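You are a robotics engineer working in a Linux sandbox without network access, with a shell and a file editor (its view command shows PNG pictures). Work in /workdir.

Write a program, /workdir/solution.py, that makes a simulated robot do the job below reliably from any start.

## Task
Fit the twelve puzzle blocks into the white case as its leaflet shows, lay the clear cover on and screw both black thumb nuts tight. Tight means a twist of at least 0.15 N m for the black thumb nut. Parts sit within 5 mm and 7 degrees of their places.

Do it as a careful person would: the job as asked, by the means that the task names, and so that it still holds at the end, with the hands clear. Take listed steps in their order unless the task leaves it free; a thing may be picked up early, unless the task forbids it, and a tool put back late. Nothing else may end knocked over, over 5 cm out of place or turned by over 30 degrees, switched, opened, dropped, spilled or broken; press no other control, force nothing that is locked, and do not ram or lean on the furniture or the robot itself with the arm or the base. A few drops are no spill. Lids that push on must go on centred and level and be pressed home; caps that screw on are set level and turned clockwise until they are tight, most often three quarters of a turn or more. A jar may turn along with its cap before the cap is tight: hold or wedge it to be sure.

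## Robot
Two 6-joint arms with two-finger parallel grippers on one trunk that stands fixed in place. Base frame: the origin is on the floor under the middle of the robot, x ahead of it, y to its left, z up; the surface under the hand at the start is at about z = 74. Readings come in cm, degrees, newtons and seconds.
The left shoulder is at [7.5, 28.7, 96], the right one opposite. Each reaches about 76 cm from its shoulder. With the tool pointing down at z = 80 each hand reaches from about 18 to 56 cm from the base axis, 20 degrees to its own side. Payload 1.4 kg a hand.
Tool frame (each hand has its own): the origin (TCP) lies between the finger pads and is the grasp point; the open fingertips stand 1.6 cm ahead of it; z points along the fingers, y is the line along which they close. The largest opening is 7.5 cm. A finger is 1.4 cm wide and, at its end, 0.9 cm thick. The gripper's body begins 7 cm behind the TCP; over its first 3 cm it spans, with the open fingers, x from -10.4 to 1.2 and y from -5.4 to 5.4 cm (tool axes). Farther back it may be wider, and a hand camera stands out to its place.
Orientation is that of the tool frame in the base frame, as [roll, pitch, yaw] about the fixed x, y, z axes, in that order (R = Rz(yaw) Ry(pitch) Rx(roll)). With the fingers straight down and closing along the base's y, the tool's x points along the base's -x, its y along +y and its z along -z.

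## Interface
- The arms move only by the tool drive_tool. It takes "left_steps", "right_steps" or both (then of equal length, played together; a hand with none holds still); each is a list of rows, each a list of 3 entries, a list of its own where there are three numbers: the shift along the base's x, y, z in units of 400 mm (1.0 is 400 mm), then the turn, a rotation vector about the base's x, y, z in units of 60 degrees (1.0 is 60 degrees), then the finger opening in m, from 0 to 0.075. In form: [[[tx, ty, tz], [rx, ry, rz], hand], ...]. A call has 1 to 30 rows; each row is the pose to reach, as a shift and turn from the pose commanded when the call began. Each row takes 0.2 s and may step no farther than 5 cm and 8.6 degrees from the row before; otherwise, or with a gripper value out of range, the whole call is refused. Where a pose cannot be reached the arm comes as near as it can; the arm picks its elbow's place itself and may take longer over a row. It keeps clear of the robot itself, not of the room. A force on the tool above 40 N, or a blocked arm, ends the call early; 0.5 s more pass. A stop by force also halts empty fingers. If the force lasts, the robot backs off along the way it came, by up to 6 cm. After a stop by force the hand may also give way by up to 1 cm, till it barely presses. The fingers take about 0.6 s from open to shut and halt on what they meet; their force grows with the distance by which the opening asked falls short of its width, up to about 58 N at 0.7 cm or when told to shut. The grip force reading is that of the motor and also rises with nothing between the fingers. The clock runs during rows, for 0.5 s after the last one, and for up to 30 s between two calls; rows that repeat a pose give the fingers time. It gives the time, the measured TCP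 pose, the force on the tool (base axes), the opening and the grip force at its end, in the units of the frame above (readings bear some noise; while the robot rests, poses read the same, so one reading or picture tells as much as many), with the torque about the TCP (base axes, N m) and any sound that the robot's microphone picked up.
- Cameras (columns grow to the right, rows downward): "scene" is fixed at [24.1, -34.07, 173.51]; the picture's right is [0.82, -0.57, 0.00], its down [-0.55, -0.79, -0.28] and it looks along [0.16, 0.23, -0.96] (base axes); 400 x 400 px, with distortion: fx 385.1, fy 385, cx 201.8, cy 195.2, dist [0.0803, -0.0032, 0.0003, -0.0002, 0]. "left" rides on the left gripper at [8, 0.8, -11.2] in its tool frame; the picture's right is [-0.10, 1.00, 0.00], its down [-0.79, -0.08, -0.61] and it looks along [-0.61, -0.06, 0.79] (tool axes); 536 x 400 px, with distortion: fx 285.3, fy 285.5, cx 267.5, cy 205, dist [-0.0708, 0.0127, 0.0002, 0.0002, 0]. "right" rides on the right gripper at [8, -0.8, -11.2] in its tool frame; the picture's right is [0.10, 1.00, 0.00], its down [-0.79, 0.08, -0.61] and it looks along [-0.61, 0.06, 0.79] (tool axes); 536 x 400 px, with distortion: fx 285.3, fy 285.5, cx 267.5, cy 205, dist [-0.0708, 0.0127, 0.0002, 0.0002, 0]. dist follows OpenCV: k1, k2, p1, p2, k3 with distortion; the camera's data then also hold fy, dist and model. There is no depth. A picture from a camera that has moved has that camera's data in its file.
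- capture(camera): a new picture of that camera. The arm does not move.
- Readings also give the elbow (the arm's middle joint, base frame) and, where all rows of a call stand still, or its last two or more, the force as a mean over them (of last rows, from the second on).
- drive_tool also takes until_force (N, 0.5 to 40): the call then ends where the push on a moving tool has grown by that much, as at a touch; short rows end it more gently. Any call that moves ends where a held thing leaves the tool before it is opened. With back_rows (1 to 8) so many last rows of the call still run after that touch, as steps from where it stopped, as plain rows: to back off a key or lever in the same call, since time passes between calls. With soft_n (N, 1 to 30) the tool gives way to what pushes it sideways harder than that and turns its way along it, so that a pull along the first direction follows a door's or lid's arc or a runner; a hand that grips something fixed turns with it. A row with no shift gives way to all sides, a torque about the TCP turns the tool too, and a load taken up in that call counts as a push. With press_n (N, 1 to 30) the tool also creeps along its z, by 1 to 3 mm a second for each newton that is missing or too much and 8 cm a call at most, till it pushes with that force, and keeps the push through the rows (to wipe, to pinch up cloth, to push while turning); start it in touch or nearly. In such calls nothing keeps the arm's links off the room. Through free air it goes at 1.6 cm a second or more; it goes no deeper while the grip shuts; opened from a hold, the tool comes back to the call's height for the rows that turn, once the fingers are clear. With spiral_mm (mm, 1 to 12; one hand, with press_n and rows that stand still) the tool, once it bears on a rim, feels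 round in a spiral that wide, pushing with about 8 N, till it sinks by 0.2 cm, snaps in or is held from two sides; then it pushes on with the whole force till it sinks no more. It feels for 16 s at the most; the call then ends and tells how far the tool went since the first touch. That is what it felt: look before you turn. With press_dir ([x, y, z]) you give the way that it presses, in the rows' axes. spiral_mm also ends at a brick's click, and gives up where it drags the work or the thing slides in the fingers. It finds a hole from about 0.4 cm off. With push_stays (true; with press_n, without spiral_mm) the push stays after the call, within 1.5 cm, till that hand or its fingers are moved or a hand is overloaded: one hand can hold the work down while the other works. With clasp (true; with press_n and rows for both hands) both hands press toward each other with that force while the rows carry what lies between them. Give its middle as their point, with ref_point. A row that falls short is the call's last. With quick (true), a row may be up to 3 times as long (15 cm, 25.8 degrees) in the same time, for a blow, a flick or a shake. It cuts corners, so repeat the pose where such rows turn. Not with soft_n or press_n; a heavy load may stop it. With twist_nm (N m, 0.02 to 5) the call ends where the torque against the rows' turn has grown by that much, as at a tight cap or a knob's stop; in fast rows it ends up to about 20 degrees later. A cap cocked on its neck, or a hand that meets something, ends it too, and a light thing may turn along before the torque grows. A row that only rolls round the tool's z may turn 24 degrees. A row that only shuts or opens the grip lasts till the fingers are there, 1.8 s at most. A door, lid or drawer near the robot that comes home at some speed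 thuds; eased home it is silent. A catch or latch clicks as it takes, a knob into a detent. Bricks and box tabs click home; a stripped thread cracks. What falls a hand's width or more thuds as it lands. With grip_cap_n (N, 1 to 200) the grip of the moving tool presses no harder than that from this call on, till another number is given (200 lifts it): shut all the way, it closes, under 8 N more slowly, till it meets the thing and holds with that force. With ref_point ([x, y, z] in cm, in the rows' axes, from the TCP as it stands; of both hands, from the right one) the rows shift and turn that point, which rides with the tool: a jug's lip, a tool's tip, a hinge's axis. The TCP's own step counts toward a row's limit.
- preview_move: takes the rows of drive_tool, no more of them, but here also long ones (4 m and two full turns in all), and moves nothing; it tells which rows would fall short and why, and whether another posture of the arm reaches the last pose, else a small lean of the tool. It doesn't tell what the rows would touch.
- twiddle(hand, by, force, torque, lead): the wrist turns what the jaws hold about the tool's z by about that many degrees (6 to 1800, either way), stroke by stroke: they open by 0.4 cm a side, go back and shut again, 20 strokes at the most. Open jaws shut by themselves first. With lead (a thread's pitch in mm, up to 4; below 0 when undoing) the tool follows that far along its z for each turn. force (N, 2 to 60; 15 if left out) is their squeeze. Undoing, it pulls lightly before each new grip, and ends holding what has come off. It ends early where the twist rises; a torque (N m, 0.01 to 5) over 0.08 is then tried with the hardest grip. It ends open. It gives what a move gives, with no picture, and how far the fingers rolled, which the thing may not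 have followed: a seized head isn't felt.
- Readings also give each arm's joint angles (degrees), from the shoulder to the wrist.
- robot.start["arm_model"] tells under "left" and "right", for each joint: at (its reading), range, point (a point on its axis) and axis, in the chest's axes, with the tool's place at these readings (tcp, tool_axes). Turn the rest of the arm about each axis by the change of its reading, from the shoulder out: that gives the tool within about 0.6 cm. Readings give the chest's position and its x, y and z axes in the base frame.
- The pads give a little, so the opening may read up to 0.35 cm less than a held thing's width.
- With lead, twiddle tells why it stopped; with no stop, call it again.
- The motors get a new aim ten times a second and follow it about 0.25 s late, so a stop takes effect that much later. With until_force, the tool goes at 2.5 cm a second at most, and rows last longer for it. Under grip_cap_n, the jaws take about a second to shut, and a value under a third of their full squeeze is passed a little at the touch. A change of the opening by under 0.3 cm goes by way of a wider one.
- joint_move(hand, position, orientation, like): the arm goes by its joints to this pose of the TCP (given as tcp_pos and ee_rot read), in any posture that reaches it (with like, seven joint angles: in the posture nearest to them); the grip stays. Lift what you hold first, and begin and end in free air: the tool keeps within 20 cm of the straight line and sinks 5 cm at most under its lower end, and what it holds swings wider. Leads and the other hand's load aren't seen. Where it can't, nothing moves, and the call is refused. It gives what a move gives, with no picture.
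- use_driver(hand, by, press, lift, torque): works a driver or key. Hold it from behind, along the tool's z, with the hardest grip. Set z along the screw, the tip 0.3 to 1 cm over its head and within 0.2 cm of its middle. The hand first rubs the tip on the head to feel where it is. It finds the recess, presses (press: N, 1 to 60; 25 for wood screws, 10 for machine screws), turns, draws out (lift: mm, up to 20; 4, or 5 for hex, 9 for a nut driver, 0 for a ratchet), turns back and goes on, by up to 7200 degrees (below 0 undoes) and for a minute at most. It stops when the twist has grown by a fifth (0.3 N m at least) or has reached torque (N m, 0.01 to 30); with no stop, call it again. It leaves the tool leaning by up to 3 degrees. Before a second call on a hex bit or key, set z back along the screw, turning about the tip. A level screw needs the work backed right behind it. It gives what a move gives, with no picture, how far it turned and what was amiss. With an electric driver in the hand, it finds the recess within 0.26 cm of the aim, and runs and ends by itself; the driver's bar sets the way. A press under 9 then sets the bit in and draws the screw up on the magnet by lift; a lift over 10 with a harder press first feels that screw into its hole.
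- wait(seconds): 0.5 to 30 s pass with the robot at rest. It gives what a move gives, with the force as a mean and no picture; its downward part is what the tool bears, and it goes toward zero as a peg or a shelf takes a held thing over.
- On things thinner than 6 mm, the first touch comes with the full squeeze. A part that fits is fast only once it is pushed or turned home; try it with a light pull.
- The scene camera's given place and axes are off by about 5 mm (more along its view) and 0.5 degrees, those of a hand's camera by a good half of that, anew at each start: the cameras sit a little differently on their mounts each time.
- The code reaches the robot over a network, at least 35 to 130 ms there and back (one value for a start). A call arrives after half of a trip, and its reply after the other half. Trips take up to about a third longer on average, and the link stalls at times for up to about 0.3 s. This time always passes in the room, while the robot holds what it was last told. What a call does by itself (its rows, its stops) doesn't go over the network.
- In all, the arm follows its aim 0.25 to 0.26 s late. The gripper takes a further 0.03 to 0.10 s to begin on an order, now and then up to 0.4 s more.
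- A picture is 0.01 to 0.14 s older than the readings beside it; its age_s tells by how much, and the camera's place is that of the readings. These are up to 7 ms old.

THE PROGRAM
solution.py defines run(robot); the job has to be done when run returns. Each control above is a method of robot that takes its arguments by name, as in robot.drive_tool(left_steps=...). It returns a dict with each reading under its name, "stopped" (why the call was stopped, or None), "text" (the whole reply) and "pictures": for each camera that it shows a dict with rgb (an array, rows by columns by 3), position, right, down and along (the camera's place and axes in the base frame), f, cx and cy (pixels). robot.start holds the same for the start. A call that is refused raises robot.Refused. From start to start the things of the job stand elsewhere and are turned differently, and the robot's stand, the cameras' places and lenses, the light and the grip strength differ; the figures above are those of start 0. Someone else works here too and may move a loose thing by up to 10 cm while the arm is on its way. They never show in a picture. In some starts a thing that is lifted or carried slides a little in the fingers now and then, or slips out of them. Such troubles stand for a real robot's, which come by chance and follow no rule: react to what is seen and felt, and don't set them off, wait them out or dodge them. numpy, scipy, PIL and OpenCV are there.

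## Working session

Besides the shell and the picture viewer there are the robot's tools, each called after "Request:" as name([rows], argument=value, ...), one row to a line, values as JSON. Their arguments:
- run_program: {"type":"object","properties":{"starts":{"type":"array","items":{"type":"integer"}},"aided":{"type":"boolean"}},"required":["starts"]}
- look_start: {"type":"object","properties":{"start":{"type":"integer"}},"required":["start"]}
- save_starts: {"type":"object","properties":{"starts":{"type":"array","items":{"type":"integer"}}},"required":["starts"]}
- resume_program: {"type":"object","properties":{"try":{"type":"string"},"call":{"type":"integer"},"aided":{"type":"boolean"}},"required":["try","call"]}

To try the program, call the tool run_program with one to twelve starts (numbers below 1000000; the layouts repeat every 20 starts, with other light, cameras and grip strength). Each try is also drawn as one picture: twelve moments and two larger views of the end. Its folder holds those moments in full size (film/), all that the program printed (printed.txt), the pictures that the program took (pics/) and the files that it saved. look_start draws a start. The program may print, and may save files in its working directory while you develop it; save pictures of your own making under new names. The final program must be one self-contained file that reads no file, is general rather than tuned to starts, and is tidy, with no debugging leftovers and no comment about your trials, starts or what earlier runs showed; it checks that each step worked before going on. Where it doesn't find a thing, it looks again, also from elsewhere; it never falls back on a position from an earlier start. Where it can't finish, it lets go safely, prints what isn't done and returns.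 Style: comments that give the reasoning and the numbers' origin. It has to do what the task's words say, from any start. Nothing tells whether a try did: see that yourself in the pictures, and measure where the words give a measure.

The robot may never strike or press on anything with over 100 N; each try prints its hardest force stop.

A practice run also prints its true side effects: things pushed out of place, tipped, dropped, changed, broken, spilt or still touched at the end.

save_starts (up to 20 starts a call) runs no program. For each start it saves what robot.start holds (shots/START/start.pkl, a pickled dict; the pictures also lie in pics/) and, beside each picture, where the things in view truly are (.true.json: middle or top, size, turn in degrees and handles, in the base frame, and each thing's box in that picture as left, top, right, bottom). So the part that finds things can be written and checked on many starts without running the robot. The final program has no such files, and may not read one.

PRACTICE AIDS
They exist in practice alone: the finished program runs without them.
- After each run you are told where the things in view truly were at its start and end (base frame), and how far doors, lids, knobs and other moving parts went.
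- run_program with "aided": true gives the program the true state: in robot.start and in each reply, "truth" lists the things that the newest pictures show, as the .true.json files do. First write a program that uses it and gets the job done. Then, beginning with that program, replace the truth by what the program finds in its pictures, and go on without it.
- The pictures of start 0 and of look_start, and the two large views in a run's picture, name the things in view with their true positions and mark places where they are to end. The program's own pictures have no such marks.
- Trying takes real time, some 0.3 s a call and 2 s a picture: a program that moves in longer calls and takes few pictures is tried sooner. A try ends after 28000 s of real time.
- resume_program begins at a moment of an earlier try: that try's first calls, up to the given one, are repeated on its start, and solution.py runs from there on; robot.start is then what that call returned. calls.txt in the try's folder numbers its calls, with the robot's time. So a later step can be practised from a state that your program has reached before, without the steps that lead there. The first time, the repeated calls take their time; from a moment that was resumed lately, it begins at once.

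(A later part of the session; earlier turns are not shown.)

View /workdir/v/a.png

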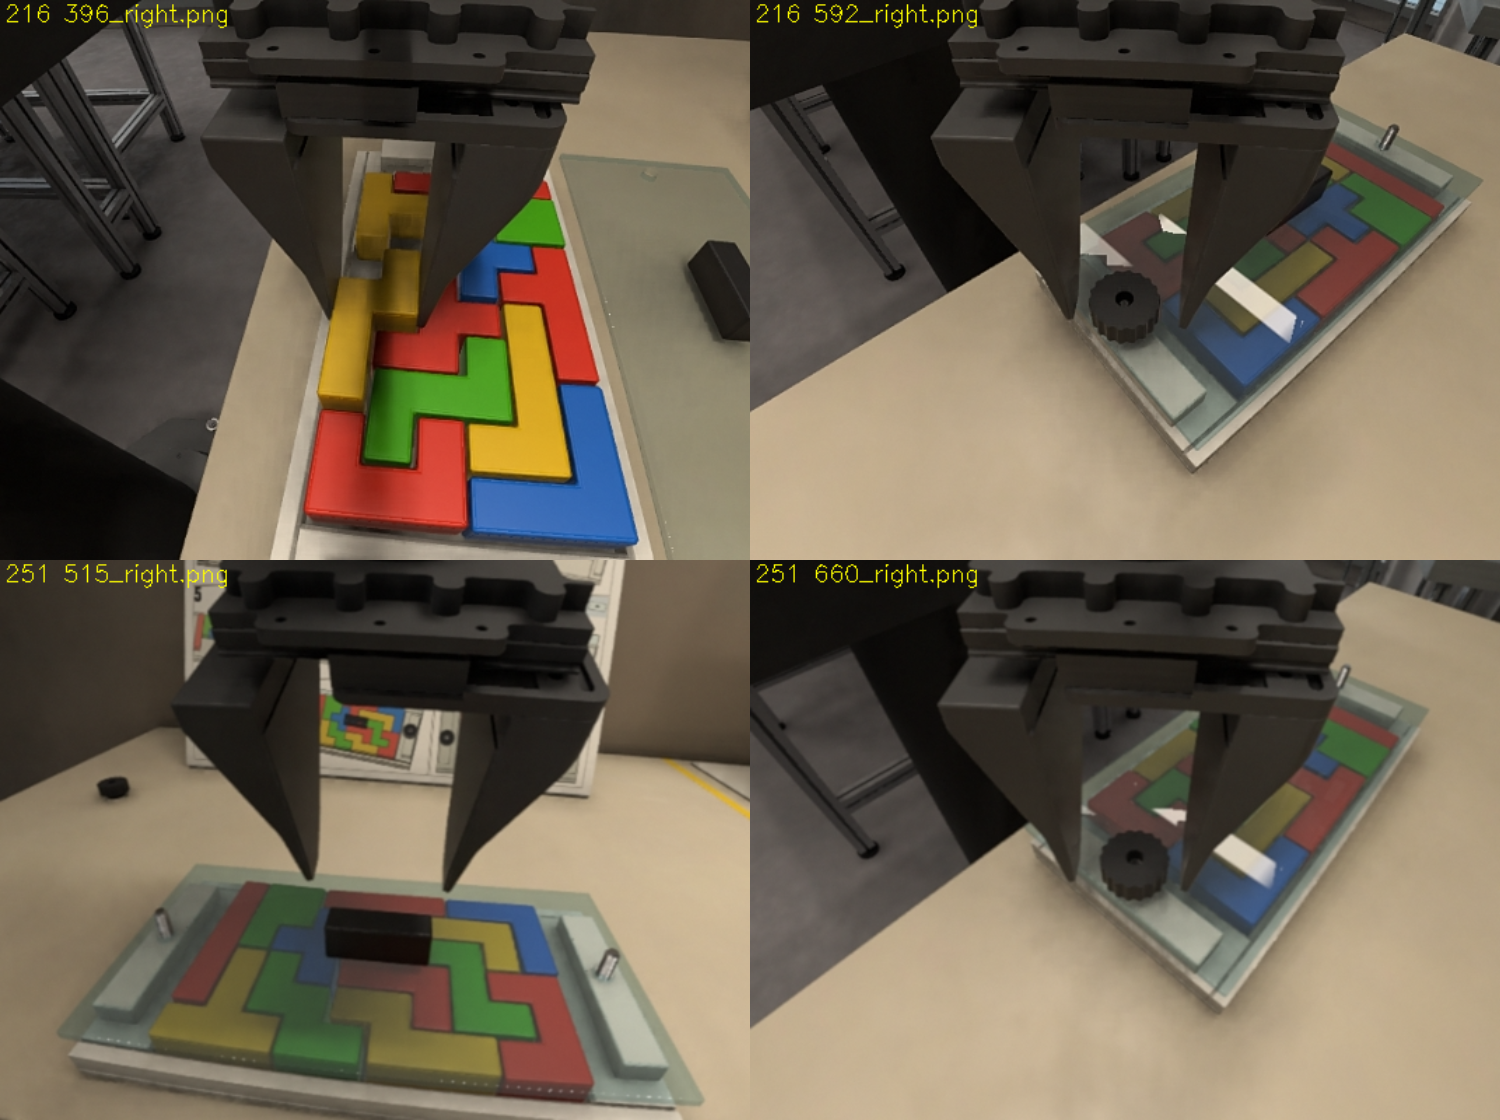

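```bash
cd /workdir; for d in runs/041_* runs/042_*; do if [ -s $d/printed.txt ]; then echo "$d: $(cut -c1-110 $d/printed.txt | tr '\n' '|')"; fi; done; cmp solution.py runs/042_start180/solution.py && echo same; cat s/b_shapes.py
```

```text
runs/041_start167: Held up, as the Z is not where it was.|
runs/041_start169: Held up, as the T did not go in.|
runs/041_start170: Held up, as the T is not where it was.|
runs/041_start172: Held up, as the N did not go in.|
runs/042_start179: Held up, as the I is not where it was.|Held up, as there is no free way for the right arm.|
runs/042_start185: Held up, as the L or the case was lost from sight.|Held up, as the T did not go in.|
runs/042_start188: Held up, as the right arm was stopped (stopped in row 1 (right hand): the held thing left the tool; the comman|Held up, as the right arm was stopped (stopped in row 11 (right hand): the held thing left the tool; the comma|
runs/042_start215: Held up, as the V is not where it was.|Held up, as the right arm was stopped (stopped in row 9 (right hand): the held thing left the tool; the comman|
runs/042_start251: Held up, as the F is not where it was.|
same
# -------------------------------------------------------------------------------------- shapes
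# All sizes were measured in hand camera pictures. A shape's origin is the middle of its underside.

RED, YELLOW, GREEN, BLUE, WHITE, BLACK, GLASS, BENCH, HAND = range(9)
TINTS = np.array([[190, 50, 38], [200, 160, 30], [75, 145, 35], [35, 85, 165], [200, 197, 192],
                  [40, 40, 40], [130, 135, 110], [185, 168, 143]], float)

# The leaflet's view from above, far row first, and the order of its steps. The blocks go by their
# usual pentomino letters.
LAYOUT = ['IPPYYYYVVV',
          'IPPXYLLLLV',
          'IPXXXFZZLV',
          'ITWXFFFZUU',
          'ITWWNNFZZU',
          'TTTWWNNNUU']
ORDER = 'IPVYXLZFTUNW'
COLOURS = dict(I=RED, Y=RED, F=RED, U=RED, L=YELLOW, T=YELLOW, N=YELLOW,
               P=GREEN, Z=GREEN, W=GREEN, X=BLUE, V=BLUE)
CELL, BLOCK_HEIGHT = 1.6, 1.8
INSET = 0.075       # a block's edge shows this far inside its cells: half the play, and a bevel
CHAMFER = 0.22      # lead-in round a block's underside
FLOOR, WALL, BOSS, STUD_TOP = 0.54, 1.47, 2.45, 3.9     # heights in the case
STUD_X = 9.8
PLATE, HANDLE_TOP = 0.45, 2.22                           # heights on the cover
NUT_RADIUS, NUT_WIDTH, NUT_HEIGHT = 1.27, 2.55, 1.55


def rectangle(x0, x1, y0, y1):
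    return np.array([[x0, y0], [x1, y0], [x1, y1], [x0, y1]], float)


def circle(radius, n):
    angles = np.arange(n) * 2 * np.pi / n
    return radius * np.c_[np.cos(angles), np.sin(angles)]


def prism_edges(outline, bottom, top, colour, rim_only=False, bevel=0.0):
    """Edges of a prism with an anticlockwise outline (clockwise for a hole), and of a bevel under it.

    An edge is (start, end, the normals of its two faces, the ways across those faces), and a colour.
    """
    edges = []
    points = np.c_[outline, np.zeros(len(outline))]
    for a, b, c in zip(points, np.roll(points, -1, 0), np.roll(points, -2, 0)):
        along, onward = unit(b - a), unit(c - b)
        out = np.cross(along, UP)
        side = (top - bottom) * UP
        edges.append([a + top * UP, b + top * UP, UP, out, -out, -side])
        if not rim_only:
            under, across = (unit(out - UP), -bevel * (out + UP)) if bevel else (-UP, -out)
            edges.append([a + bottom * UP, b + bottom * UP, out, under, side, across])
            if bevel:
                foot = bottom * UP + across
                edges.append([a + foot + bevel * along, b + foot - bevel * along, under, -UP, -across, -out])
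            if onward @ out < 0:
                edges.append([b + bottom * UP, b + top * UP, out, np.cross(onward, UP),
                              -along, onward])
    return [(edge, colour) for edge in edges]


class Shape:
    """Boxes (low and high corner) that hide and hit other things, and edges to fit in pictures."""

    def __init__(self, colour, boxes, edges=(), period=360, is_round=False):
        self.colour, self.period, self.is_round = colour, period, is_round
        self.boxes = np.array(boxes, float)
        self.edges = np.array([edge for edge, _ in edges]).reshape(-1, 6, 3)
        self.edge_colours = np.array([colour for _, colour in edges])
        self.low, self.high = self.boxes[:, 0].min(0), self.boxes[:, 1].max(0)
        self.radius = np.linalg.norm(np.maximum(-self.low, self.high)[:2])
        if is_round:
            self.radius = self.high[0]
            self.hulls = [np.array([[*p, z] for p in circle(box[1, 0], 16) for z in box[:, 2]])
                          for box in self.boxes]
        else:
            self.hulls = [grid(*box.T).reshape(-1, 3) for box in self.boxes]
        self.corners = np.vstack(self.hulls)
        self.stances = [np.eye(4)]      # the ways in which it can lie on the bench

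    def distances(self, points):
        """How far points in the shape's own frame are from it; negative inside."""
        middle, half = self.boxes.mean(1), np.diff(self.boxes, axis=1)[:, 0] / 2
        beyond = np.abs(points[:, None] - middle) - half
        if self.is_round:
            beyond[..., 0] = np.linalg.norm(points[:, None, :2], axis=2) - half[:, 0]
            beyond[..., 1] = -np.inf
        return (np.linalg.norm(np.maximum(beyond, 0), axis=2) + np.minimum(beyond.max(2), 0)).min(1)


def roll(side):
    """A quarter turn of the straight block about its long axis."""
    middle = BLOCK_HEIGHT / 2 * UP
    return pose(ry(90 * side), middle - ry(90 * side) @ middle)


def on_end(end):
    """The straight block standing upright, with its end at plus or minus y on top."""
    return pose(rx(90 * end), (2.5 * CELL - 0.05) * UP)


class Block(Shape):
    def __init__(self, letter):
        cells = np.array([[column - 4.5, 2.5 - row] for row, line in enumerate(LAYOUT)
                          for column, c in enumerate(line) if c == letter])
        middle = (cells.min(0) + cells.max(0)) / 2
        cells -= middle
        filled = {tuple(cell) for cell in cells}
        self.cells = cells * CELL
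        self.home = level(*middle * CELL, FLOOR)        # its place in the case
        self.outline = self.walk_round(filled)
        self.sides = [(np.r_[cell * CELL + (CELL / 2 - 0.05) * out, 0], np.r_[out, 0])
                      for cell in cells for out in np.round(circle(1, 4))
                      if tuple(cell + out) not in filled]
        spans = [(a, b) for a in cells for b in cells if (a <= b).all()
                 and ((cells >= a) & (cells <= b)).all(1).sum() == np.prod(b - a + 1)]
        largest = [(a, b) for a, b in spans
                   if sum((c <= a).all() and (d >= b).all() for c, d in spans) == 1]
        half = CELL / 2 - INSET
        boxes = [[[*(a * CELL - half), CHAMFER], [*(b * CELL + half), BLOCK_HEIGHT]]
                 for a, b in largest]
        period = (90 if filled == {(-y, x) for x, y in filled} else
                  180 if filled == {(-x, -y) for x, y in filled} else 360)
        colour = COLOURS[letter]
        super().__init__(colour, boxes,
                         prism_edges(self.outline, CHAMFER, BLOCK_HEIGHT, colour, bevel=CHAMFER), period)
        self.stances += self.stances_on_sides()
        # Overturned, a block with a mirror line looks and fits as it did before.
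        if letter not in 'ITUVWX':
            self.stances.append(pose(rx(180), BLOCK_HEIGHT * UP))
        if letter == 'I':
            self.stances.append(on_end(1))

    def stances_on_sides(self):
        """It can stand on those edges of its hull that have its weight low over them."""
        hull = cv2.convexHull(np.float32(self.outline))[:, 0]
        weight = np.r_[self.cells.mean(0), BLOCK_HEIGHT / 2]
        for a, b in zip(hull, np.roll(hull, -1, 0)):
            R = rx(90) @ rz(-bearing(b - a))
            along, _, height = R @ (weight - [*a, 0])
            if 0 < along < np.linalg.norm(b - a) and height < 3:
                yield pose(R, height * UP - R @ weight)

    @staticmethod
    def walk_round(filled):
        ways = {}
        for x, y in filled:
            for dx, dy in (1, 0), (0, 1), (-1, 0), (0, -1):
                if (x + dx, y + dy) not in filled:
                    ways[x + (dx + dy) / 2, y + (dy - dx) / 2] = np.array([-dy, dx])
        point, last, outline = np.array(min(ways)), np.array([0, -1]), []
        for _ in ways:
            way = ways[tuple(point)]
            if (way != last).any():
                inward = np.array([-way[1] - last[1], way[0] + last[0]])
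                outline.append(point * CELL + INSET * inward)
            point, last = point + way, way
        return np.array(outline)


def places_for(block):
    """The poses in the case at which a block fills its cells."""
    return [block.home @ level(0, 0, 0, yaw) for yaw in range(0, 360, block.period)]


def case_shape():
    x, y, inner_x, inner_y, bevel = 10.99, 5.55, 8.06, 4.89, 0.17
    boxes = [[[-x, -y, 0], [x, y, FLOOR]]]
    edges = (prism_edges(rectangle(-x, x, -y, y), 0, WALL, WHITE, True)
             + prism_edges(rectangle(-inner_x, inner_x, -inner_y, inner_y)[::-1], 0, WALL - bevel,
                           WHITE, True))
    for s in -1, 1:
        boxes += [np.sort(np.array(box) * [s, s, 1], axis=0) for box in (
            [[-x, inner_y, 0], [x, y, WALL - bevel]], [[-x, inner_y + 2 * bevel, 0], [x, y, WALL]],
            [[inner_x, -y, 0], [x, y, WALL - bevel]], [[9.11, -3.97, 0], [10.77, 3.97, BOSS]],
            [[STUD_X - 0.3, -0.3, 0], [STUD_X + 0.3, 0.3, STUD_TOP]])]
        edges += prism_edges(s * rectangle(9.11, 10.77, -3.97, 3.97), 0, BOSS, WHITE, True)
    return Shape(WHITE, boxes, edges, 180)


BLOCKS = {letter: Block(letter) for letter in ORDER}
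CASE = case_shape()
HANDLE_X, HANDLE_Y = 2.16, 0.67
# The cover's boxes hold only its handle, since the clear plate hides nothing.
COVER = Shape(BLACK, [[[-HANDLE_X, -HANDLE_Y, PLATE], [HANDLE_X, HANDLE_Y, HANDLE_TOP]]],
              prism_edges(rectangle(-HANDLE_X, HANDLE_X, -HANDLE_Y, HANDLE_Y), PLATE, HANDLE_TOP,
                          BLACK)
              + prism_edges(rectangle(-11, 11, -5.4, 5.4), 0.07, PLATE, GLASS), 180)
COVER_PLATE = Shape(GLASS, [[[-11, -5.4, 0], [11, 5.4, PLATE]]])
NUT_DISC = 0.56     # the knurled disc stands on a narrower hub
NUT = Shape(BLACK, [[[-NUT_RADIUS, -NUT_RADIUS, NUT_DISC], [NUT_RADIUS, NUT_RADIUS, NUT_HEIGHT]]],
            prism_edges(circle(NUT_RADIUS, 24), NUT_DISC, NUT_HEIGHT, BLACK)
            + prism_edges(circle(0.32, 10)[::-1], 0, NUT_HEIGHT, BLACK, True), is_round=True)


def surface_points(shape):
    """Points along the edges of a shape, no more than 5 mm apart."""
    return np.vstack([np.linspace(a, b, int(np.linalg.norm(b - a) / 0.5) + 1, endpoint=False)
                      for a, b in shape.edges[:, :2]])


@functools.cache
def footprint(shape):
    """Points under 1 cm apart all over a shape's underside."""
    boxes = (COVER_PLATE if shape is COVER else shape).boxes
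    return np.vstack([grid(*[np.linspace(a, b, int(b - a) + 2) for a, b in box.T[:2]], [0]).reshape(-1, 3)
                      for box in boxes])


# The leaflet is 42 cm wide and leans back by 18 degrees. It is given in that leaning frame, from
# the middle of its foot. Its left and right edges are taken to run on to the wall.
LEAFLET_LEAN = 18
LEAFLET = Shape(WHITE, [[[0, -21, 0], [14, 21, 36]]])
# The bench's frame has its origin level with that foot, 35.5 cm left of the yellow tape: midway
# between the tape and the bench's left edge. The next job's leaflet and parts lie beyond the tape.
TAPE_Y = -35.5
NEXT_LEAFLET = Shape(WHITE, [[[1, -90, 0], [14, -38.5, 45]]])
ROOM = Shape(BENCH, [[[16, -99, 0], [30, 99, 99]], [[-45, 47, -9], [30, 60, 99]],    # wall, rack
                     [[-35, -99, 0], [16, -38.3, 1.8]], [[-35, -99, 0], [16, -44, 8]]])

# Cross sections of a finger from its tip up: tool z, x from, x to, thickness.
TIP = 1.6
FINGER = np.array([[TIP, -0.49, 0.57, 0.27], [0.54, -1.52, 0.57, 0.47], [-1.12, -2.61, 0.57, 0.75],
                   [-4.06, -4.54, 0.6, 1.97], [-5.2, -5.4, 0.6, 2.4], [-7.0, -6.7, 0.8, 2.4]])
PALM = np.array([[-9.0, -4.8, -11.0], [0.7, 4.8, -6.3]])


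def finger_sections(opening):
    """Corners of the sections in the tool frame, by finger, section and corner."""
    return np.array([[[[x, s * (opening / 2 + y), z] for x in (x0, x1) for y in (0, thickness)]
                      for z, x0, x1, thickness in FINGER] for s in (-1, 1)])
```

```bash
cd /workdir; cat s/c_vision.py
```

```text
# -------------------------------------------------------------------------------------- vision

class View:
    """One picture of a hand camera, with each pixel sorted by its colour."""

    def __init__(self, picture, arm):
        self.arm, self.opening = arm, arm.opening
        self.rgb = picture['rgb']
        self.size = np.array(self.rgb.shape[1::-1])
        self.focal = np.array([picture['f'], picture['fy']])
        self.centre = np.array([picture['cx'], picture['cy']])
        self.lens = np.array(picture['dist'], float)
        self.q = backward(arm.side, read_camera(picture) @ inverse(arm.told_mount))
        # The limits of saturation are those of a pixel that is half paint and half bench; the bench
        # itself stays under 0.4 and yellowish, whatever the colour cast.
        hue, saturation, value = cv2.split(cv2.cvtColor(self.smooth() / 255, cv2.COLOR_RGB2HSV))
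        hue = (hue + 30) % 360 - 30
        self.label = np.where(value < 0.3, BLACK, BENCH).astype(np.uint8)
        for colour, (low, high, least) in enumerate([(-15, 20, 0.52), (30, 62, 0.52),
                                                     (76, 130, 0.44), (195, 240, 0.33)]):
            self.label[(hue > low) & (hue < high) & (saturation > least)
                       & (saturation * value > 0.09)] = colour
        self.tints = TINTS.copy()
        for colour in range(4):
            core = cv2.erode(np.uint8(self.label == colour), np.ones((5, 5))) > 0
            if core.sum() > 100:
                self.tints[colour] = np.median(self.rgb[core], 0)

    def smooth(self):
        return cv2.GaussianBlur(self.rgb.astype(np.float32), (0, 0), 0.7)

    def project(self, points):
        """Pixels of points in the camera's frame, with OpenCV's model of distortion."""
        x = points[..., :2] / np.maximum(points[..., 2:], 1e-3)
        squares = np.minimum(x * x, 2.5)        # the polynomial folds back far outside the picture
        r = squares.sum(-1, keepdims=True)
        k = self.lens
        return (x * (1 + k[0] * r + k[1] * r * r) + 2 * x[..., :1] * x[..., 1:] * k[2:4]
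                + (r + 2 * squares) * k[[3, 2]]) * self.focal + self.centre

    def rays(self, pixels):
        rays = np.c_[(pixels - self.centre) / self.focal, np.ones(len(pixels))]
        for _ in range(4):
            rays[:, :2] += (pixels - self.project(rays)) / self.focal
        return rays

    def gradients(self, points, normals):
        """How many pixels along the normals the points move for each cm in the camera's frame."""
        pixels = self.project(points)
        return np.stack([((self.project(points + step) - pixels) * normals).sum(1) / 1e-3
                         for step in np.eye(3) * 1e-3], 1)

    def labels_at(self, pixels):
        return sample(self.label, pixels, cv2.INTER_NEAREST, HAND)

    def silhouette(self, hulls, grow=0):
        """Mask of convex sets of points in the camera's frame."""
        mask = np.zeros(self.label.shape, np.uint8)
        for hull in hulls:
            if hull[:, 2].min() > 1:
                fill_hull(mask, self.project(hull).clip(-2000, 2000))
        return cv2.dilate(mask, np.ones((2 * grow + 1, 2 * grow + 1))) > 0

    def cover(self, likeness, shape, T):
        """The sum of a likeness over the silhouette of a shape at a pose in the camera's frame."""
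        return likeness[self.silhouette([apply(T, hull) for hull in shape.hulls])].sum()

    def hide_hand(self):
        sections = finger_sections(self.opening)
        hulls = [finger[i:i + 2].reshape(-1, 3) for finger in sections
                 for i in range(len(FINGER) - 1)] + [grid(*PALM.T).reshape(-1, 3)]
        to_camera = inverse(self.arm.mount)
        self.label[self.silhouette([apply(to_camera, hull) for hull in hulls], 2)] = HAND

    def blueness(self):
        rgb = self.smooth() + 1
        return np.log(rgb[..., 2] / rgb[..., 0])

    def likeness(self, colour):
        """Image of how well each pixel suits a colour: 1 yes, -1 no, 0 hidden by the hand."""
        suits = self.label == colour
        if colour > BLUE:
            value, bluer = self.smooth().max(2), self.blueness() - self.arm.bench_blueness
            bench = value[(self.label == BENCH) & (np.abs(bluer) < 0.05)]
            value /= np.percentile(bench, 70) if len(bench) > 2000 else 170
            # White is some 15 % bluer than the beige bench; the floor is too, but far darker.
            # Gloss lifts black to at most half the brightness of the bench. Deep shade and the
            # floor are that dark too, but wider than the 70 pixels that a nut spans at most.
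            around = cv2.morphologyEx(np.where(self.label == HAND, 2, value), cv2.MORPH_CLOSE,
                                      np.ones((71, 71)))
            suits = (self.label > BLUE) & ((bluer > 0.08) & (value > 0.75) if colour == WHITE
                                           else (value < 0.55) & (value < 0.6 * around))
        return np.where(self.label == HAND, 0, np.where(suits, 1, -1)).astype(np.float32)


def read_camera(picture):
    u, _, vt = np.linalg.svd(np.c_[picture['right'], picture['down'], picture['along']])
    return pose(u @ vt, picture['position'])


def sample(image, pixels, mode=cv2.INTER_LINEAR, outside=0):
    pixels = pixels.astype(np.float32).clip(-1e4, 1e4)
    return cv2.remap(image, pixels[..., 0], pixels[..., 1], mode, borderValue=outside)


def fill_hull(mask, points):
    hull = cv2.convexHull(np.round(points * 8).astype(np.int32))
    cv2.fillConvexPoly(mask, hull, 1, shift=3)


def cast(bodies, rays):
    """Depth and number of the body that each ray hits. A body is a shape and its camera pose."""
    depth, which = np.full(len(rays), np.inf), np.full(len(rays), -1)
    for i, (shape, T) in enumerate(bodies):
        origin, ways = -T[:3, 3] @ T[:3, :3], rays @ T[:3, :3] + 1e-12
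        a, b = (shape.low - origin) / ways, (shape.high - origin) / ways
        near = np.nonzero(np.minimum(a, b).max(1) <= np.maximum(a, b).min(1))[0]
        ways = ways[near]
        for low, high in shape.boxes:
            a, b = (low - origin) / ways, (high - origin) / ways
            enter, leave = np.minimum(a, b), np.maximum(a, b)
            if shape.is_round:
                squared = (ways[:, :2] ** 2).sum(1)
                middle = -ways[:, :2] @ origin[:2] / squared
                chord = middle ** 2 - (origin[:2] @ origin[:2] - high[0] ** 2) / squared
                half = np.sign(chord) * np.sqrt(np.abs(chord))
                enter[:, 0], leave[:, 0] = middle - half, middle + half
            enter = enter.max(1)
            hit = (enter <= leave.min(1)) & (enter > 0) & (enter < depth[near])
            depth[near[hit]], which[near[hit]] = enter[hit], i
    return depth, which


class Edges:
    """Points every 4 pixels along the visible edges of some bodies, and where the picture has them.

    Each point has its body's number, its place in the camera's frame, a normal in the picture that
    points into its face, the offset along it at which an edge was found, and a weight (0: none).
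    """

    def __init__(self, view, bodies, screens, up, reach):
        self.view = view
        self.lay_out(bodies, screens, up)
        self.offset = self.weight = self.telling = None
        if len(self.body):
            self.measure(reach)

    def lay_out(self, bodies, screens, up):
        view = self.view
        body = np.concatenate([np.full(len(s.edges), i) for i, (s, _) in enumerate(bodies)])
        colour = np.concatenate([s.edge_colours for s, _ in bodies])
        curved = np.array([s.is_round for s, _ in bodies])[body]
        edges = np.vstack([s.edges @ T[:3, :3].T + np.outer([1, 1, 0, 0, 0, 0], T[:3, 3])
                           for s, T in bodies])
        # An edge with one face in view is an outline. With two it is a crease, which shows only
        # where one of them faces up into the light and the other does not. Overhangs are too dark.
        upward = edges[:, 2:4] @ up
        faces = (np.einsum('nfi,ni->nf', edges[:, 2:4], edges[:, 0]) < 0) & (upward > -0.5)
        crease = faces.all(1)
        second = np.where(crease, upward[:, 1] > upward[:, 0], faces[:, 1])
        inward = np.where(second[:, None], edges[:, 5], edges[:, 4])
        usable = faces.any(1) & (edges[:, :2, 2].max(1) > 4)
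        usable &= ~crease | (np.abs(upward[:, 0] - upward[:, 1]) > 0.5) & (colour != GLASS)
        start, span = edges[:, 0], edges[:, 1] - edges[:, 0]
        middle = start + span / 2
        length = 10 * np.linalg.norm(view.project(middle + span / 10) - view.project(middle), axis=1)
        length = np.clip(length, 1e-3, 400)
        end = np.where(curved, 0, 2.5)          # corners are blurred, so they are left out
        count = np.where(usable, np.ceil((length - 2 * end - 1) / 4), 0).clip(0).astype(int)
        e = np.repeat(np.arange(len(edges)), count)
        k = np.arange(len(e)) - np.repeat(np.cumsum(count) - count, count)
        share = (end[e] + (k + 0.5) / count[e] * (length - 2 * end)[e]) / length[e]
        place = start[e] + span[e] * share[:, None]
        pixel = view.project(place)
        inside = (place[:, 2] > 4) & (pixel > 4).all(1) & (pixel < view.size - 5).all(1)
        e, place, pixel = e[inside], place[inside], pixel[inside]
        self.body = body[e]
        if not len(e):
            return
        normal = unit(view.project(place + 0.01 * unit(span[e])) - pixel)[:, ::-1] * [-1, 1]
        breadth = 100 * ((view.project(place + 0.01 * inward[e]) - pixel) * normal).sum(1)
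        normal *= np.sign(breadth + 1e-12)[:, None]
        beside = pixel[:, None] + np.array([0, 2.5, -2.5])[:, None] * normal[:, None]
        rays = view.rays(beside.reshape(-1, 2))
        rays[::3] = place / place[:, 2:]
        depth, which = (a.reshape(-1, 3) for a in cast(bodies + screens, rays))
        own = which == self.body[:, None]
        clear = depth > place[:, 2:] - 0.03
        keep = clear[:, 0] & (clear | own).all(1) & (own[:, 2] | ~crease[e])
        keep &= (view.labels_at(beside) != HAND).all(1)
        # The edge of a narrow face blurs into the next. A toppled block may show no better ones.
        toppled = np.array([T[:3, 2] @ up < 0.5 for _, T in bodies])[self.body]
        keep &= (np.abs(breadth) > 4) | (colour[e] == GLASS) | toppled
        behind = np.array([s.colour for s, _ in bodies + screens] + [BENCH])[which[:, 2]]
        # The clear plate shows only against the bench, and a colour against itself only as a lit
        # face against a shaded one.
        keep &= (colour[e] != GLASS) | (which[:, 1:] < 0).all(1)
        lit = np.where(second, upward[:, 1], upward[:, 0])[e] > 0.7
        keep &= (colour[e] != behind) | lit
        self.body, self.place, self.pixel, self.normal, self.colour, self.behind, self.curved = (
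            a[keep] for a in (self.body, place, pixel, normal, colour[e], behind, curved[e]))
        self.grazed = ((colour[e] <= BLUE) & ~lit & (np.abs(breadth) < 8))[keep]

    def measure(self, reach):
        view, colour, behind = self.view, self.colour, self.behind
        steps = np.arange(-reach - 3, reach + 3.01, 0.5)
        line = self.pixel[:, None] + steps[None, :, None] * self.normal[:, None]
        across = self.normal[:, None, ::-1] * [-1, 1]
        rgb = view.rgb.astype(np.float32)
        profile = sum(sample(rgb, line + k * across) for k in (-1.2, 0, 1.2)) / 3
        # Each edge is sought in a mix of the channels that rises toward its face. For paint that
        # is the part of its colour which the background lacks, so shadows make no edge.
        tint, other = view.tints[colour], unit(view.tints[behind])
        mix = tint - (tint * other).sum(1, keepdims=True) * other
        mix[colour == WHITE] = np.where((behind == BLUE)[colour == WHITE, None], [1, 0, 0], UP)
        mix[colour == BLACK] = -1
        mix[colour == GLASS] = [-1, 0.9, 0]
        alike = (colour == behind) & (colour != WHITE)
        mix[alike] = tint[alike]
        rise = 2 * gaussian_filter1d(np.einsum('nsc,nc->ns', profile, unit(mix)), 1.2, order=1)
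        k = np.arange(5, len(steps) - 5)
        labels, value = view.labels_at(line), profile.max(2)
        inner, outer = labels[:, k + 5], labels[:, k - 5]
        colour, behind, alike = colour[:, None], behind[:, None], alike[:, None]
        fits = np.select(
            [colour <= BLUE, colour == WHITE, colour == GLASS],
            [(inner == colour) & ((outer == colour) == alike),
             (inner == BENCH) & ((outer > BLUE) | (behind <= BLUE)),
             (inner == BENCH) & (outer == BENCH)],
            (inner > BLUE) & np.where(alike, value[:, k + 5] < 120,
                                      value[:, k + 5] < 0.7 * value[:, k - 5]))
        peak = (rise[:, k] >= rise[:, k - 1]) & (rise[:, k] > rise[:, k + 1]) & (rise[:, k] > 2.5)
        score = np.where(peak & fits & (inner != HAND) & (outer != HAND),
                         np.sqrt(np.abs(rise[:, k])) * np.exp(-0.5 * (steps[k] / reach) ** 2), 0)
        rows, best = np.arange(len(score)), k[score.argmax(1)]
        self.offset = steps[best] + 0.5 * vertex(*(rise[rows, best + i] for i in (-1, 0, 1)))
        self.weight = (score.max(1) > 0) * np.clip(rise[rows, best] / 8, 0, 1)
        # A point that is not found speaks against its body, unless it cannot be expected to show:
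        # a crease, the clear plate, a nut's glossy rim in shade, or paint that has no hue because
        # it is too dark or, seen at a grazing angle, mirrors its surroundings.
        middle = len(steps) // 2
        dark = np.select([self.curved, self.colour <= BLUE], [90, 45])
        faint = (self.colour == GLASS) | self.grazed | (value[:, middle - 8:middle + 8].max(1) <= dark)
        self.telling = ~alike[:, 0] & ((self.weight > 0) | ~faint)


def vertex(before, at, after):
    """Where the parabola through three samples peaks, in steps from the middle one."""
    return 0.5 * np.clip((before - after) / np.minimum(before - 2 * at + after, -1e-6), -1, 1)


def fit_mount(views, told):
    """The camera's true pose on the gripper, from the outline of the empty fingers.

    It is told some 3 mm off, which would go straight into every grasp.
    """
    chain = np.array([[-3.88, 0, -3.06], [-1.52, 0, 0.54], [-0.49, 0, TIP], [0.57, 0, TIP],
                      [0.57, 0.27, TIP], [0.57, 0.75, -1.12], [0.6, 1.97, -4.06]])
    outline = np.vstack([np.hstack([a + (b - a) * (np.arange(n)[:, None] + 0.5) / n,
                                    np.tile(b - a, (n, 1))])
                         for a, b, n in zip(chain, chain[1:], (10, 3, 2, 1, 10, 10))])

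    def outline_in(view, mount):
        points = np.vstack([(outline[:, :3] + [0, view.opening / 2, 0]) * [1, s, 1] for s in (1, -1)])
        ways = np.vstack([outline[:, 3:] * [s, 1, s] for s in (1, -1)])
        points, ways = apply(inverse(mount), points), ways @ mount[:3, :3]
        pixels = view.project(points)
        return points, pixels, unit(view.project(points + 0.01 * ways) - pixels)[:, ::-1] * [-1, 1]

    shifts = grid(*[np.arange(-1.05, 1.06, 0.15)] * 3).reshape(-1, 3)
    score = -0.02 * len(views) * (shifts ** 2).sum(1)
    for view in views:
        points, _, normals = outline_in(view, told)
        pixels = view.project(points - (shifts @ told[:3, :3])[:, None])
        dark = np.float32(view.label == BLACK)
        score += (sample(dark, pixels + 2.5 * normals) - sample(dark, pixels - 2.5 * normals)).mean(1)
    # Unknowns: the mount's twist, and how far blur makes dark things look thinner (pixels).
    x = np.r_[shifts[score.argmax()], np.zeros(4)]
    prior = np.diag(np.array([0.3, 0.3, 0.3, 0.005, 0.005, 0.005, 0.3]) ** -2.0)
    for reach in 6, 4, 3, 2, 2:
        mount, H, b = nudged(told, x[:6]), prior.copy(), -prior @ x
        for view in views:
            points, pixels, normals = outline_in(view, mount)
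            steps = np.arange(-reach - 3, reach + 3.01, 0.5)
            value = sample(np.float32(view.rgb.max(2)),
                           pixels[:, None] + steps[None, :, None] * normals[:, None])
            fall = -2 * gaussian_filter1d(value, 1.0, order=1)
            rows, best = np.arange(len(fall)), 6 + fall[:, 6:-6].argmax(1)
            offset = steps[best] + 0.5 * vertex(*(fall[rows, best + i] for i in (-1, 0, 1))) - x[6]
            weight = ((fall[rows, best] > 12) & (value[rows, best + 5] < 80)) \
                / (1 + (offset / (0.3 * reach)) ** 2)
            g = view.gradients(points, normals) @ mount[:3, :3].T
            J = np.c_[-g, -np.cross(points @ mount[:3, :3].T, g), np.ones(len(g))]
            H, b = H + J.T @ (weight[:, None] * J), b + J.T @ (weight * offset)
        x = x + np.linalg.solve(H, b)
    return nudged(told, x[:6])


def find_bench(views, case):
    """The frames of the leaflet and of the bench, from the white paper and the yellow tape."""
    slope = ry(LEAFLET_LEAN)[:, 2]

    def contrast(mask_of, inside, outside):
        total = 0
        for view in views:
            to_camera = inverse(view.arm.true_pose(view.q, view.arm.errors) @ view.arm.mount)
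            mask = np.float32(np.where(view.label == HAND, np.nan, mask_of(view)))
            a, b = (sample(mask, view.project(apply(to_camera, np.hstack(points))), outside=np.nan)
                    for points in (inside, outside))
            total = total + np.nansum(a - b, 1)
        return total

    def white(view):
        return view.blueness() > view.arm.bench_blueness + 0.07

    xs, ys = case[0, 3] + np.arange(16, 33, 0.2), case[1, 3] + np.arange(-14, 14, 0.2)
    foot = grid(xs, case[1, 3] + np.arange(-14, 15), [TABLE])[:, :, 0]
    x = xs[contrast(white, [foot + (0.5 + d) * slope for d in (0.4, 1, 2)],
                    [foot - [d, 0, 0] for d in (0.4, 1, 2)]).argmax()]
    middle = grid([x], ys, [TABLE])[0] + np.arange(1, 16, 0.5)[:, None] * slope
    y = ys[contrast(white, [middle + [0, d, 0] for d in (20, 20.6, -20, -20.6)],
                    [middle + [0, d, 0] for d in (22, 21.4, -22, -21.4)]).argmax()]
    ys = y + np.arange(-8, 8, 0.2)
    tape = grid(x + np.arange(-32, 8, 0.5), ys + TAPE_Y, [TABLE])[:, :, 0].swapaxes(0, 1)
    middle = ys[contrast(lambda view: view.label == YELLOW, [tape + [0, d, 0] for d in (0.3, -0.3)],
                         [tape + [0, d, 0] for d in (1.3, -1.3)]).argmax()]
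    return level(x, y, TABLE), level(x, middle, TABLE)


def match(view, camera, likeness, shapes, middle, reach, pixel_size, stance=None):
    """The best (score up to 1, shape, pose) for some shapes lying flat within reach of middle.

    Given a stance, they are tried in that instead, and through half a turn only.

    The picture is laid onto the plane of the shapes' tops and compared with their silhouettes:
    the inside has to have the colour, and a band of 3 pixels round it should not.
    """
    eye, plane = camera[:3, 3], middle[2] + min(shapes[0].high[2], BLOCK_HEIGHT)
    half = int((max(shape.radius for shape in shapes) + 2.5) / pixel_size)
    slack = int(reach / pixel_size)
    axis = np.arange(-half - slack, half + slack + 1) * pixel_size
    points = grid(middle[0] + axis, middle[1] + axis, [plane])[:, :, 0]
    patch = sample(likeness, view.project(apply(inverse(camera), points)))
    band = cv2.getStructuringElement(cv2.MORPH_ELLIPSE, (7, 7))

    def place(shape, yaw):
        T = level(*middle, yaw) if stance is None else level(*middle, yaw) @ stance
        mask = np.zeros((2 * half + 1,) * 2, np.uint8)
        for hull in shape.hulls:
            rays = apply(T, hull) - eye
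            spots = eye + rays * (plane - eye[2]) / rays[:, 2:] - middle
            fill_hull(mask, spots[:, 1::-1] / pixel_size + half)
        template = np.float32(1.5 * mask - 0.5 * cv2.dilate(mask, band))
        scores = cv2.matchTemplate(patch, template / np.abs(template).sum(), cv2.TM_CCORR)
        _, score, _, (j, i) = cv2.minMaxLoc(scores)
        return score, shape, shifted(T, [(i - slack) * pixel_size, (j - slack) * pixel_size, 0])

    def turned(shape):
        if shape.is_round:
            return place(shape, 0)
        step = 6 if shape is CASE else 18
        yaw = max(range(0, shape.period if stance is None else 180, step),
                  key=lambda yaw: place(shape, yaw)[0])
        return max((place(shape, yaw + step * k / 4) for k in range(-2, 3)), key=lambda hit: hit[0])

    return max(map(turned, shapes), key=lambda hit: hit[0])


def climb(score, best, steps, tries):
    """The vector near a first one that has the best score: a random search in shrinking steps."""
    random, top = np.random.default_rng(0), score(best)
    for scale in np.geomspace(1.5, 0.05, tries):
        guess = best + scale * random.normal(0, steps)
        found = score(guess)
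        if found > top:
            top, best = found, guess
    return best


def blobs(view, camera, mask, height, whole_only):
    """Middles (on the plane at that height) and areas in cm^2 of the patches in a mask."""
    count, numbers, stats, middles = cv2.connectedComponentsWithStats(np.uint8(mask))
    rim = cv2.dilate(np.uint8(view.label == HAND), np.ones((3, 3)), borderValue=1) > 0
    cut = set(numbers[rim].tolist()) if whole_only else ()
    for number, area, pixel in zip(range(count), stats[:, cv2.CC_STAT_AREA], middles):
        if number and area > 40 and number not in cut:
            ray = camera[:3, :3] @ view.rays(pixel[None])[0]
            # Flatter than 22 degrees, the sides of a thing hide too much of its outline.
            if unit(ray)[2] < -0.37:
                depth = (height - camera[2, 3]) / ray[2]
                yield camera[:3, 3] + depth * ray, area * (depth / view.focal[0]) ** 2 / -ray[2]
```

```bash
cd /workdir; sed -n 140,460p s/d_world.py
```

```text
        self.P[:, rest] *= kept
        self.P[rest, rest] += np.diag((1 - kept ** 2) * Arm.SPREAD[-6:] ** 2)

    def take_survey(self, views):
        """First goes by the things' patches of colour alone, which is good to a few pixels.

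        Edges are far better, but with the arms still unknown they would be taken for one another.
        """
        for view in views:
            self.arm_moved(view.arm, view.q)
            fit = Fit(self, view)
            fit.take_finds(self.search(view, fit), rough=True)
            fit.commit()
        self.P *= 4
        for view in views:
            self.observe(view)

    def observe(self, view):
        """Takes in a picture by its edges, and searches it for things that are not in their places."""
        arm = view.arm
        self.arm_moved(arm, view.q)
        fit = Fit(self, view)
        fit.follow_edges((8, 5, 3, 2))
        # When most things seem to have moved, it is the arm that is not where it was thought.
        missed = [thing for thing in fit.missed if thing.sure and not thing.holder]
        if len(missed) > max(1, len([thing for thing in fit.confirmed if not thing.holder])):
            self.P[arm.slot, arm.slot] += np.diag(0.3 * Arm.SPREAD) ** 2
            fit.confirmed, fit.missed, fit.x[:] = [], self.loose(), 0
            fit = self.try_finds(fit, self.search(view, fit), rough=True)
        found = self.search(view, fit)
        for thing in fit.missed:
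            if thing.holder:
                found[thing] = self.search_in_hand(view, fit, thing)
        if found:
            fit = self.try_finds(fit, found)
        fit.commit()

    def try_finds(self, fit, found, rough=False):
        """The fit with those finds that the edges bear out."""
        P, before = self.P.copy(), {thing: (thing.local, thing.flat) for thing in self.things.values()}
        while True:
            trial = Fit(self, fit.view)
            trial.x[:] = fit.x
            trial.take_finds(found, rough)
            trial.follow_edges((10, 7, 5, 3, 2))
            wrong = [thing for thing in trial.fresh if thing not in trial.confirmed]
            if not wrong:
                return trial
            self.P = P.copy()
            for thing, (local, flat) in before.items():
                thing.local, thing.flat = local, flat
            found = {thing: T for thing, T in found.items() if thing not in wrong}

    def loose(self):
        return [thing for thing in self.things.values() if not thing.holder]

    def near_case(self, point, beyond=3.0):
        return self.bench is not None and (
            np.abs(apply(inverse(self.case.local), point))[:2] < CASE.high[:2] + beyond).all()

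    def within_bench(self, point):
        if self.bench is None:
            return 15 < point[0] < 85 and abs(point[1]) < 55
        x, y, _ = point - self.bench[:3, 3]
        return -38 < x < 17 and abs(y) < 40 and not (x > 1 and abs(point[1] - self.leaflet[1, 3]) < 20)

    def search(self, view, fit):
        """Looks all over a picture for unconfirmed things; gives a rough pose for each that is there."""
        camera, best = fit.camera(), {}
        # A thing that is trusted to be elsewhere needs a clear match, and is not sought in the case.
        # So do the black ones, as dark corners of the room score up to 0.8.
        wanted = {thing: 0.81 if fit.trusts(thing) or thing.shape.colour == BLACK and not thing.in_case
                  else 0.55 if thing is self.case else 0.68
                  for thing in self.loose() if thing not in fit.confirmed
                  and not (fit.trusts(thing) and (thing.in_case or thing.shape.colour > BLUE))}
        for colour in {thing.shape.colour for thing in wanted}:
            likeness = fit.unexplained(colour)
            shapes = list(dict.fromkeys(thing.shape for thing in self.loose()
                                        if thing.shape.colour == colour and thing not in fit.confirmed))
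            if colour == WHITE:
                hits = [match(view, camera, likeness, shapes, np.array([38, 0, TABLE]), 24, 0.4)]
            else:
                # Part of the handle would pass for a nut, so black patches count only whole.
                hits = [match(view, camera, likeness, shapes, np.r_[middle[:2], TABLE + height], 2, 0.2)
                        for middle, area in blobs(view, camera, likeness > 0, TABLE + 1, colour == BLACK)
                        if 4 < area < 60 and self.within_bench(middle)
                        for height in ((0, FLOOR, BOSS) if self.near_case(middle) else (0,))]
            for score, shape, T in sorted(hits, key=lambda hit: -hit[0]):
                owners = [t for t in wanted if t.shape is shape and t not in best and score > wanted[t]]
                if owners and all(distance(other, T) > 2.3 for other in best.values()):
                    best[min(owners, key=lambda t: 6 if t.local is None else distance(t.local, T))] = T
        return best

    def search_fallen(self, thing, sights):
        """The pose at which a thing best fills its patches in some (view, camera, likeness), or None.

        It may lie on top of others or lean on them, and a block may have toppled.
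        """
        shape = thing.shape

        def score(T, transform=np.asarray):
            return sum(view.cover(transform(likeness), shape, inverse(camera) @ T)
                       for view, camera, likeness in sights)

        def placed(T, sight):
            # Whatever height it rests at, it has to stay on the same line of sight.
            return self.resting(thing, shifted(T, sight * (self.resting(thing, T) - T)[2, 3] / sight[2]))

        def refined(T, tries):
            def moved(twist):
                return self.resting(thing, nudged(T, twist))
            # An outline hardly shows a small lean, so each degree of it has to gain some pixels.
            return moved(climb(lambda twist: score(moved(twist)) - 300 * np.linalg.norm(twist[3:5]),
                               np.zeros(6), [0.3, 0.3, 0, 0.1, 0.1, 0.1], tries))

        starts = []
        for stance in [level(0, 0, 0, yaw) @ stance for stance in shape.stances for yaw in (0, 180)]:
            hits = [(match(view, camera, likeness, [shape], middle - 1.5 * UP, 2.5, 0.2, stance)[2], camera)
                    for view, camera, likeness in sights
                    for middle, area in blobs(view, camera, likeness > 0, TABLE + 1.5, False)
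                    if 3 < area < 60 and np.linalg.norm(middle - thing.local[:3, 3]) < 14]
            # Upright, it is also tried leaning each way by 25 degrees.
            for tilt in [(0, 0), *circle(0.44, 4)] if stance[2, 2] == 1 else [(0, 0)]:
                poses = [placed(nudged(T, np.r_[0, 0, 0, tilt, 0]), (camera - T)[:3, 3])
                         for T, camera in hits]
                starts += sorted(poses, key=score)[-1:]
        if not starts:
            return None
        better = [refined(T, 200) for T in sorted(starts, key=score)[-8:]]
        note('stances', [(round(lean(T)), round(score(T))) for T in sorted(better, key=score)])
        best = max((refined(T, 500) for T in sorted(better, key=score)[-3:]), key=score)
        # A pose that the edges bear out is finer than an outline can tell, so it wins a near tie.
        if thing.sure and score(thing.local) > 0.96 * score(best):
            best = thing.local
        note('fallen', thing.name, best[:3, 3], 'lean %.0f' % lean(best), best[:2, 2], score(best), score(best, np.abs))
        return best if score(best) > max(0.6 * score(best, np.abs), 300) else None

    @staticmethod
    def search_in_hand(view, fit, thing):
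        """A rough pose for a thing that has slid or swung between the pads."""
        likeness, to_camera = fit.unexplained(thing.shape.colour), inverse(view.arm.mount)

        def slid(slide):
            x, z, swing, turn = slide
            turned = shifted(thing.local @ level(0, 0, 0, turn), -TIP * UP)
            return pose(ry(swing), (x, 0, z + TIP)) @ turned

        return slid(climb(lambda slide: view.cover(likeness, thing.shape, to_camera @ slid(slide)),
                          np.zeros(4), [0.5, 0.3, 15, 8], 800))


class Fit:
    """The update of the filter by one picture: x is the change to the state, found by iterating."""

    def __init__(self, world, view):
        self.world, self.view, self.arm = world, view, view.arm
        self.x = np.zeros(len(world.P))
        self.confirmed, self.missed, self.fresh = [], [], []
        self.solution = None

    def tool(self, step=0):
        return self.arm.true_pose(self.view.q, self.arm.errors + self.x[self.arm.slot] + step)

    def camera(self):
        return self.tool() @ self.arm.mount

    def in_camera(self, thing, camera):
        frame = self.arm.mount if thing.holder else camera
        return inverse(frame) @ nudged(thing.local, self.x[thing.slot])

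    def bodies(self):
        """The things that may be in the picture, and their poses in the camera's frame."""
        camera, near = self.camera(), {}
        for thing in self.world.known():
            if thing.holder in (None, self.arm):
                T = self.in_camera(thing, camera)
                room = T[2, 3] + 2 * thing.shape.radius + 3 * (thing.shape is COVER) * thing.shape.radius
                if abs(T[0, 3]) < 1.1 * room and abs(T[1, 3]) < 0.8 * room and T[2, 3] < 65:
                    near[thing] = T
        return near

    def solve(self, near, body, place, normal, offset, weight, scale):
        """One Gauss-Newton step on offsets in the picture that are good to about scale pixels."""
        world, arm = self.world, self.arm
        tool = self.tool()
        camera = tool @ arm.mount
        g = self.view.gradients(place, normal) @ camera[:3, :3].T
        lever = place @ camera[:3, :3].T
        by_errors = np.array([gap(camera, self.tool(step) @ arm.mount) * 1e4
                              for step in np.eye(len(arm.errors)) * 1e-4]).T
        J = np.zeros((len(g), len(self.x)))
        J[:, arm.slot] = -np.c_[g, np.cross(lever, g)] @ by_errors
        for i, (thing, T) in enumerate(near.items()):
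            own = body == i
            axes = tool[:3, :3] if thing.holder else np.eye(3)
            moment = np.cross(lever[own] - camera[:3, :3] @ T[:3, 3], g[own])
            J[own, thing.slot] = np.c_[g[own] @ axes, moment @ axes]
            if thing.holder:
                J[own, arm.slot] = 0
        # Any thing may have been bumped or have slid in the fingers. Each is first allowed a jump;
        # that allowance then shrinks to the jump that the edges really ask for, mostly to nothing.
        G = np.hstack([world.freedom(thing) * np.repeat([1, 1 / thing.shape.radius], 3)
                       for thing in near])
        jump = np.full(len(near), 0.3)
        used = np.nonzero(J.any(0))[0]
        J, target, residual = J[:, used], offset + J @ self.x, offset
        for i in range(7):
            w = weight / (0.6 * scale) ** 2 / (1 + (residual / (scale * (0.8 if i < 2 else 0.4))) ** 2) ** 2
            H, spread = J.T @ (w[:, None] * J), np.repeat(jump ** 2, 6)
            P = world.P + (G * spread) @ G.T
            gain = np.linalg.inv(np.eye(len(used)) + H @ P[np.ix_(used, used)])
            pull = gain @ (J.T @ (w * target))
            self.x = P[:, used] @ pull
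            residual = target - J @ self.x[used]
            jump = np.sqrt(0.01 ** 2 + ((spread * (pull @ G[used])).reshape(-1, 6) ** 2).sum(1) / 2)
        self.solution = P - P[:, used] @ gain @ H @ P[used]
        return residual

    def trusts(self, thing):
        return thing in self.confirmed or thing.sure and thing not in self.missed

    def unexplained(self, colour):
        """The likeness to a colour, with the trusted things of that colour blanked out."""
        likeness = self.view.likeness(colour)
        likeness[self.view.silhouette([apply(T, hull) for thing, T in self.bodies().items()
                                       if thing.shape.colour == colour and self.trusts(thing)
                                       for hull in thing.shape.hulls], 3)] = 0
        return likeness

    def sight_of(self, thing):
        """(view, camera, likeness) for a thing, which others may hide or, by their colour, mimic."""
        likeness = self.view.likeness(thing.shape.colour)
        for other, T in self.bodies().items():
            if other is not thing and (other.sure or other.in_case):
                hulls = other.shape.hulls[other is self.world.case:]        # its floor hides nothing
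                alike = other.shape.colour == thing.shape.colour
                over = self.view.silhouette([apply(T, hull) for hull in hulls], 2 * alike)
                likeness[over] = likeness[over].clip(0, not alike)
        return self.view, self.camera(), likeness

    def take_finds(self, found, rough=False):
        """Brings the state to where a search has found things. Rough: rather by moving the arm."""
        world, camera, again = self.world, self.camera(), {}
        for thing, T in found.items():
            if not thing.holder:
                like = -90 if thing.local is None else heading(thing.local)
                turn = like - heading(T)
                T = T @ level(0, 0, 0, turn if thing.shape.is_round else
                              turn - wrap(turn, thing.shape.period))
                again[thing] = inverse(camera) @ T
            if not (rough and thing.local is not None and distance(T, thing.local) < 10
                    and angle_between(T, thing.local) < 30):
                self.fresh.append(thing)
                world.refind(thing, T)
                self.x[thing.slot] = 0
        if not rough or not again:
            return
        # The corners of each find are drawn to the pixels at which they were found.
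        corners = [np.repeat(grid(*np.c_[t.shape.low, t.shape.high]).reshape(-1, 3), 2, 0) for t in again]
        goal = np.vstack([self.view.project(apply(T, c)) for T, c in zip(again.values(), corners)])
        body, normal = np.repeat(np.arange(len(again)), 16), np.tile(np.eye(2), (8 * len(again), 1))
        for scale in 80, 30, 15, 15:
            camera = self.camera()
            near = {thing: self.in_camera(thing, camera) for thing in again}
            place = np.vstack([apply(T, c) for T, c in zip(near.values(), corners)])
            offset = ((goal - self.view.project(place)) * normal).sum(1)
            self.solve(near, body, place, normal, offset, np.full(len(body), (scale / 15) ** 2), scale)

    def follow_edges(self, reaches):
        """Fits all edges, seeking ever nearer, and sorts the things into confirmed and missed."""
        self.missed = []
        for reach in reaches:
            near = self.bodies()
            if not near:
                return
            camera = self.camera()
            edges = Edges(self.view, [(thing.shape, T) for thing, T in near.items()],
                          [(shape, inverse(camera) @ T) for shape, T in self.world.fixtures()[:2]],
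                          camera[2, :3], reach)
            if not len(edges.body):
                return
            data = edges.body, edges.place, edges.normal, edges.offset
            residual = self.solve(near, *data, edges.weight, reach)
        good = (edges.weight > 0) & (np.abs(residual) < 1.5)
        self.confirmed = []
        note_support = self.support = {}
        for i, thing in enumerate(near):
            own = (edges.body == i) & edges.telling
            if own.sum() >= 10:
                note_support[thing] = good[own].mean(), own.sum()
                expected = thing not in self.fresh and (thing.sure or thing.holder or thing.in_case)
                needed = 0.6 if expected or thing is self.world.case else 0.75
                # A toppled block turns its shaded faces up and its rounded edges to the camera.
                needed -= 0.2 * (expected and thing.toppled)
                # Under the cover, the inner edges of the case are dimmed.
                needed -= 0.1 * (expected and thing is self.world.case and self.world.cover.in_case)
                (self.confirmed if good[own].mean() > needed else self.missed).append(thing)
        doubtful = [i for i, thing in enumerate(near) if thing not in self.confirmed]
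        weight = edges.weight * ~np.isin(edges.body, doubtful)
        if weight.any():
            edges.offset[:] = residual
            self.solve(near, *data, weight, reach)
        else:
            self.x[:], self.solution = 0, None

    def commit(self):
        world = self.world
        if self.solution is not None:
            world.P = (self.solution + self.solution.T) / 2
            world.change(self.x)
        for thing in self.confirmed:
            thing.sure = True
        for thing in self.missed:
            thing.sure = False
        for thing in self.fresh:
            thing.in_case = (thing is not world.case and not thing.holder
                             and world.near_case(thing.local[:3, 3], 0))
```

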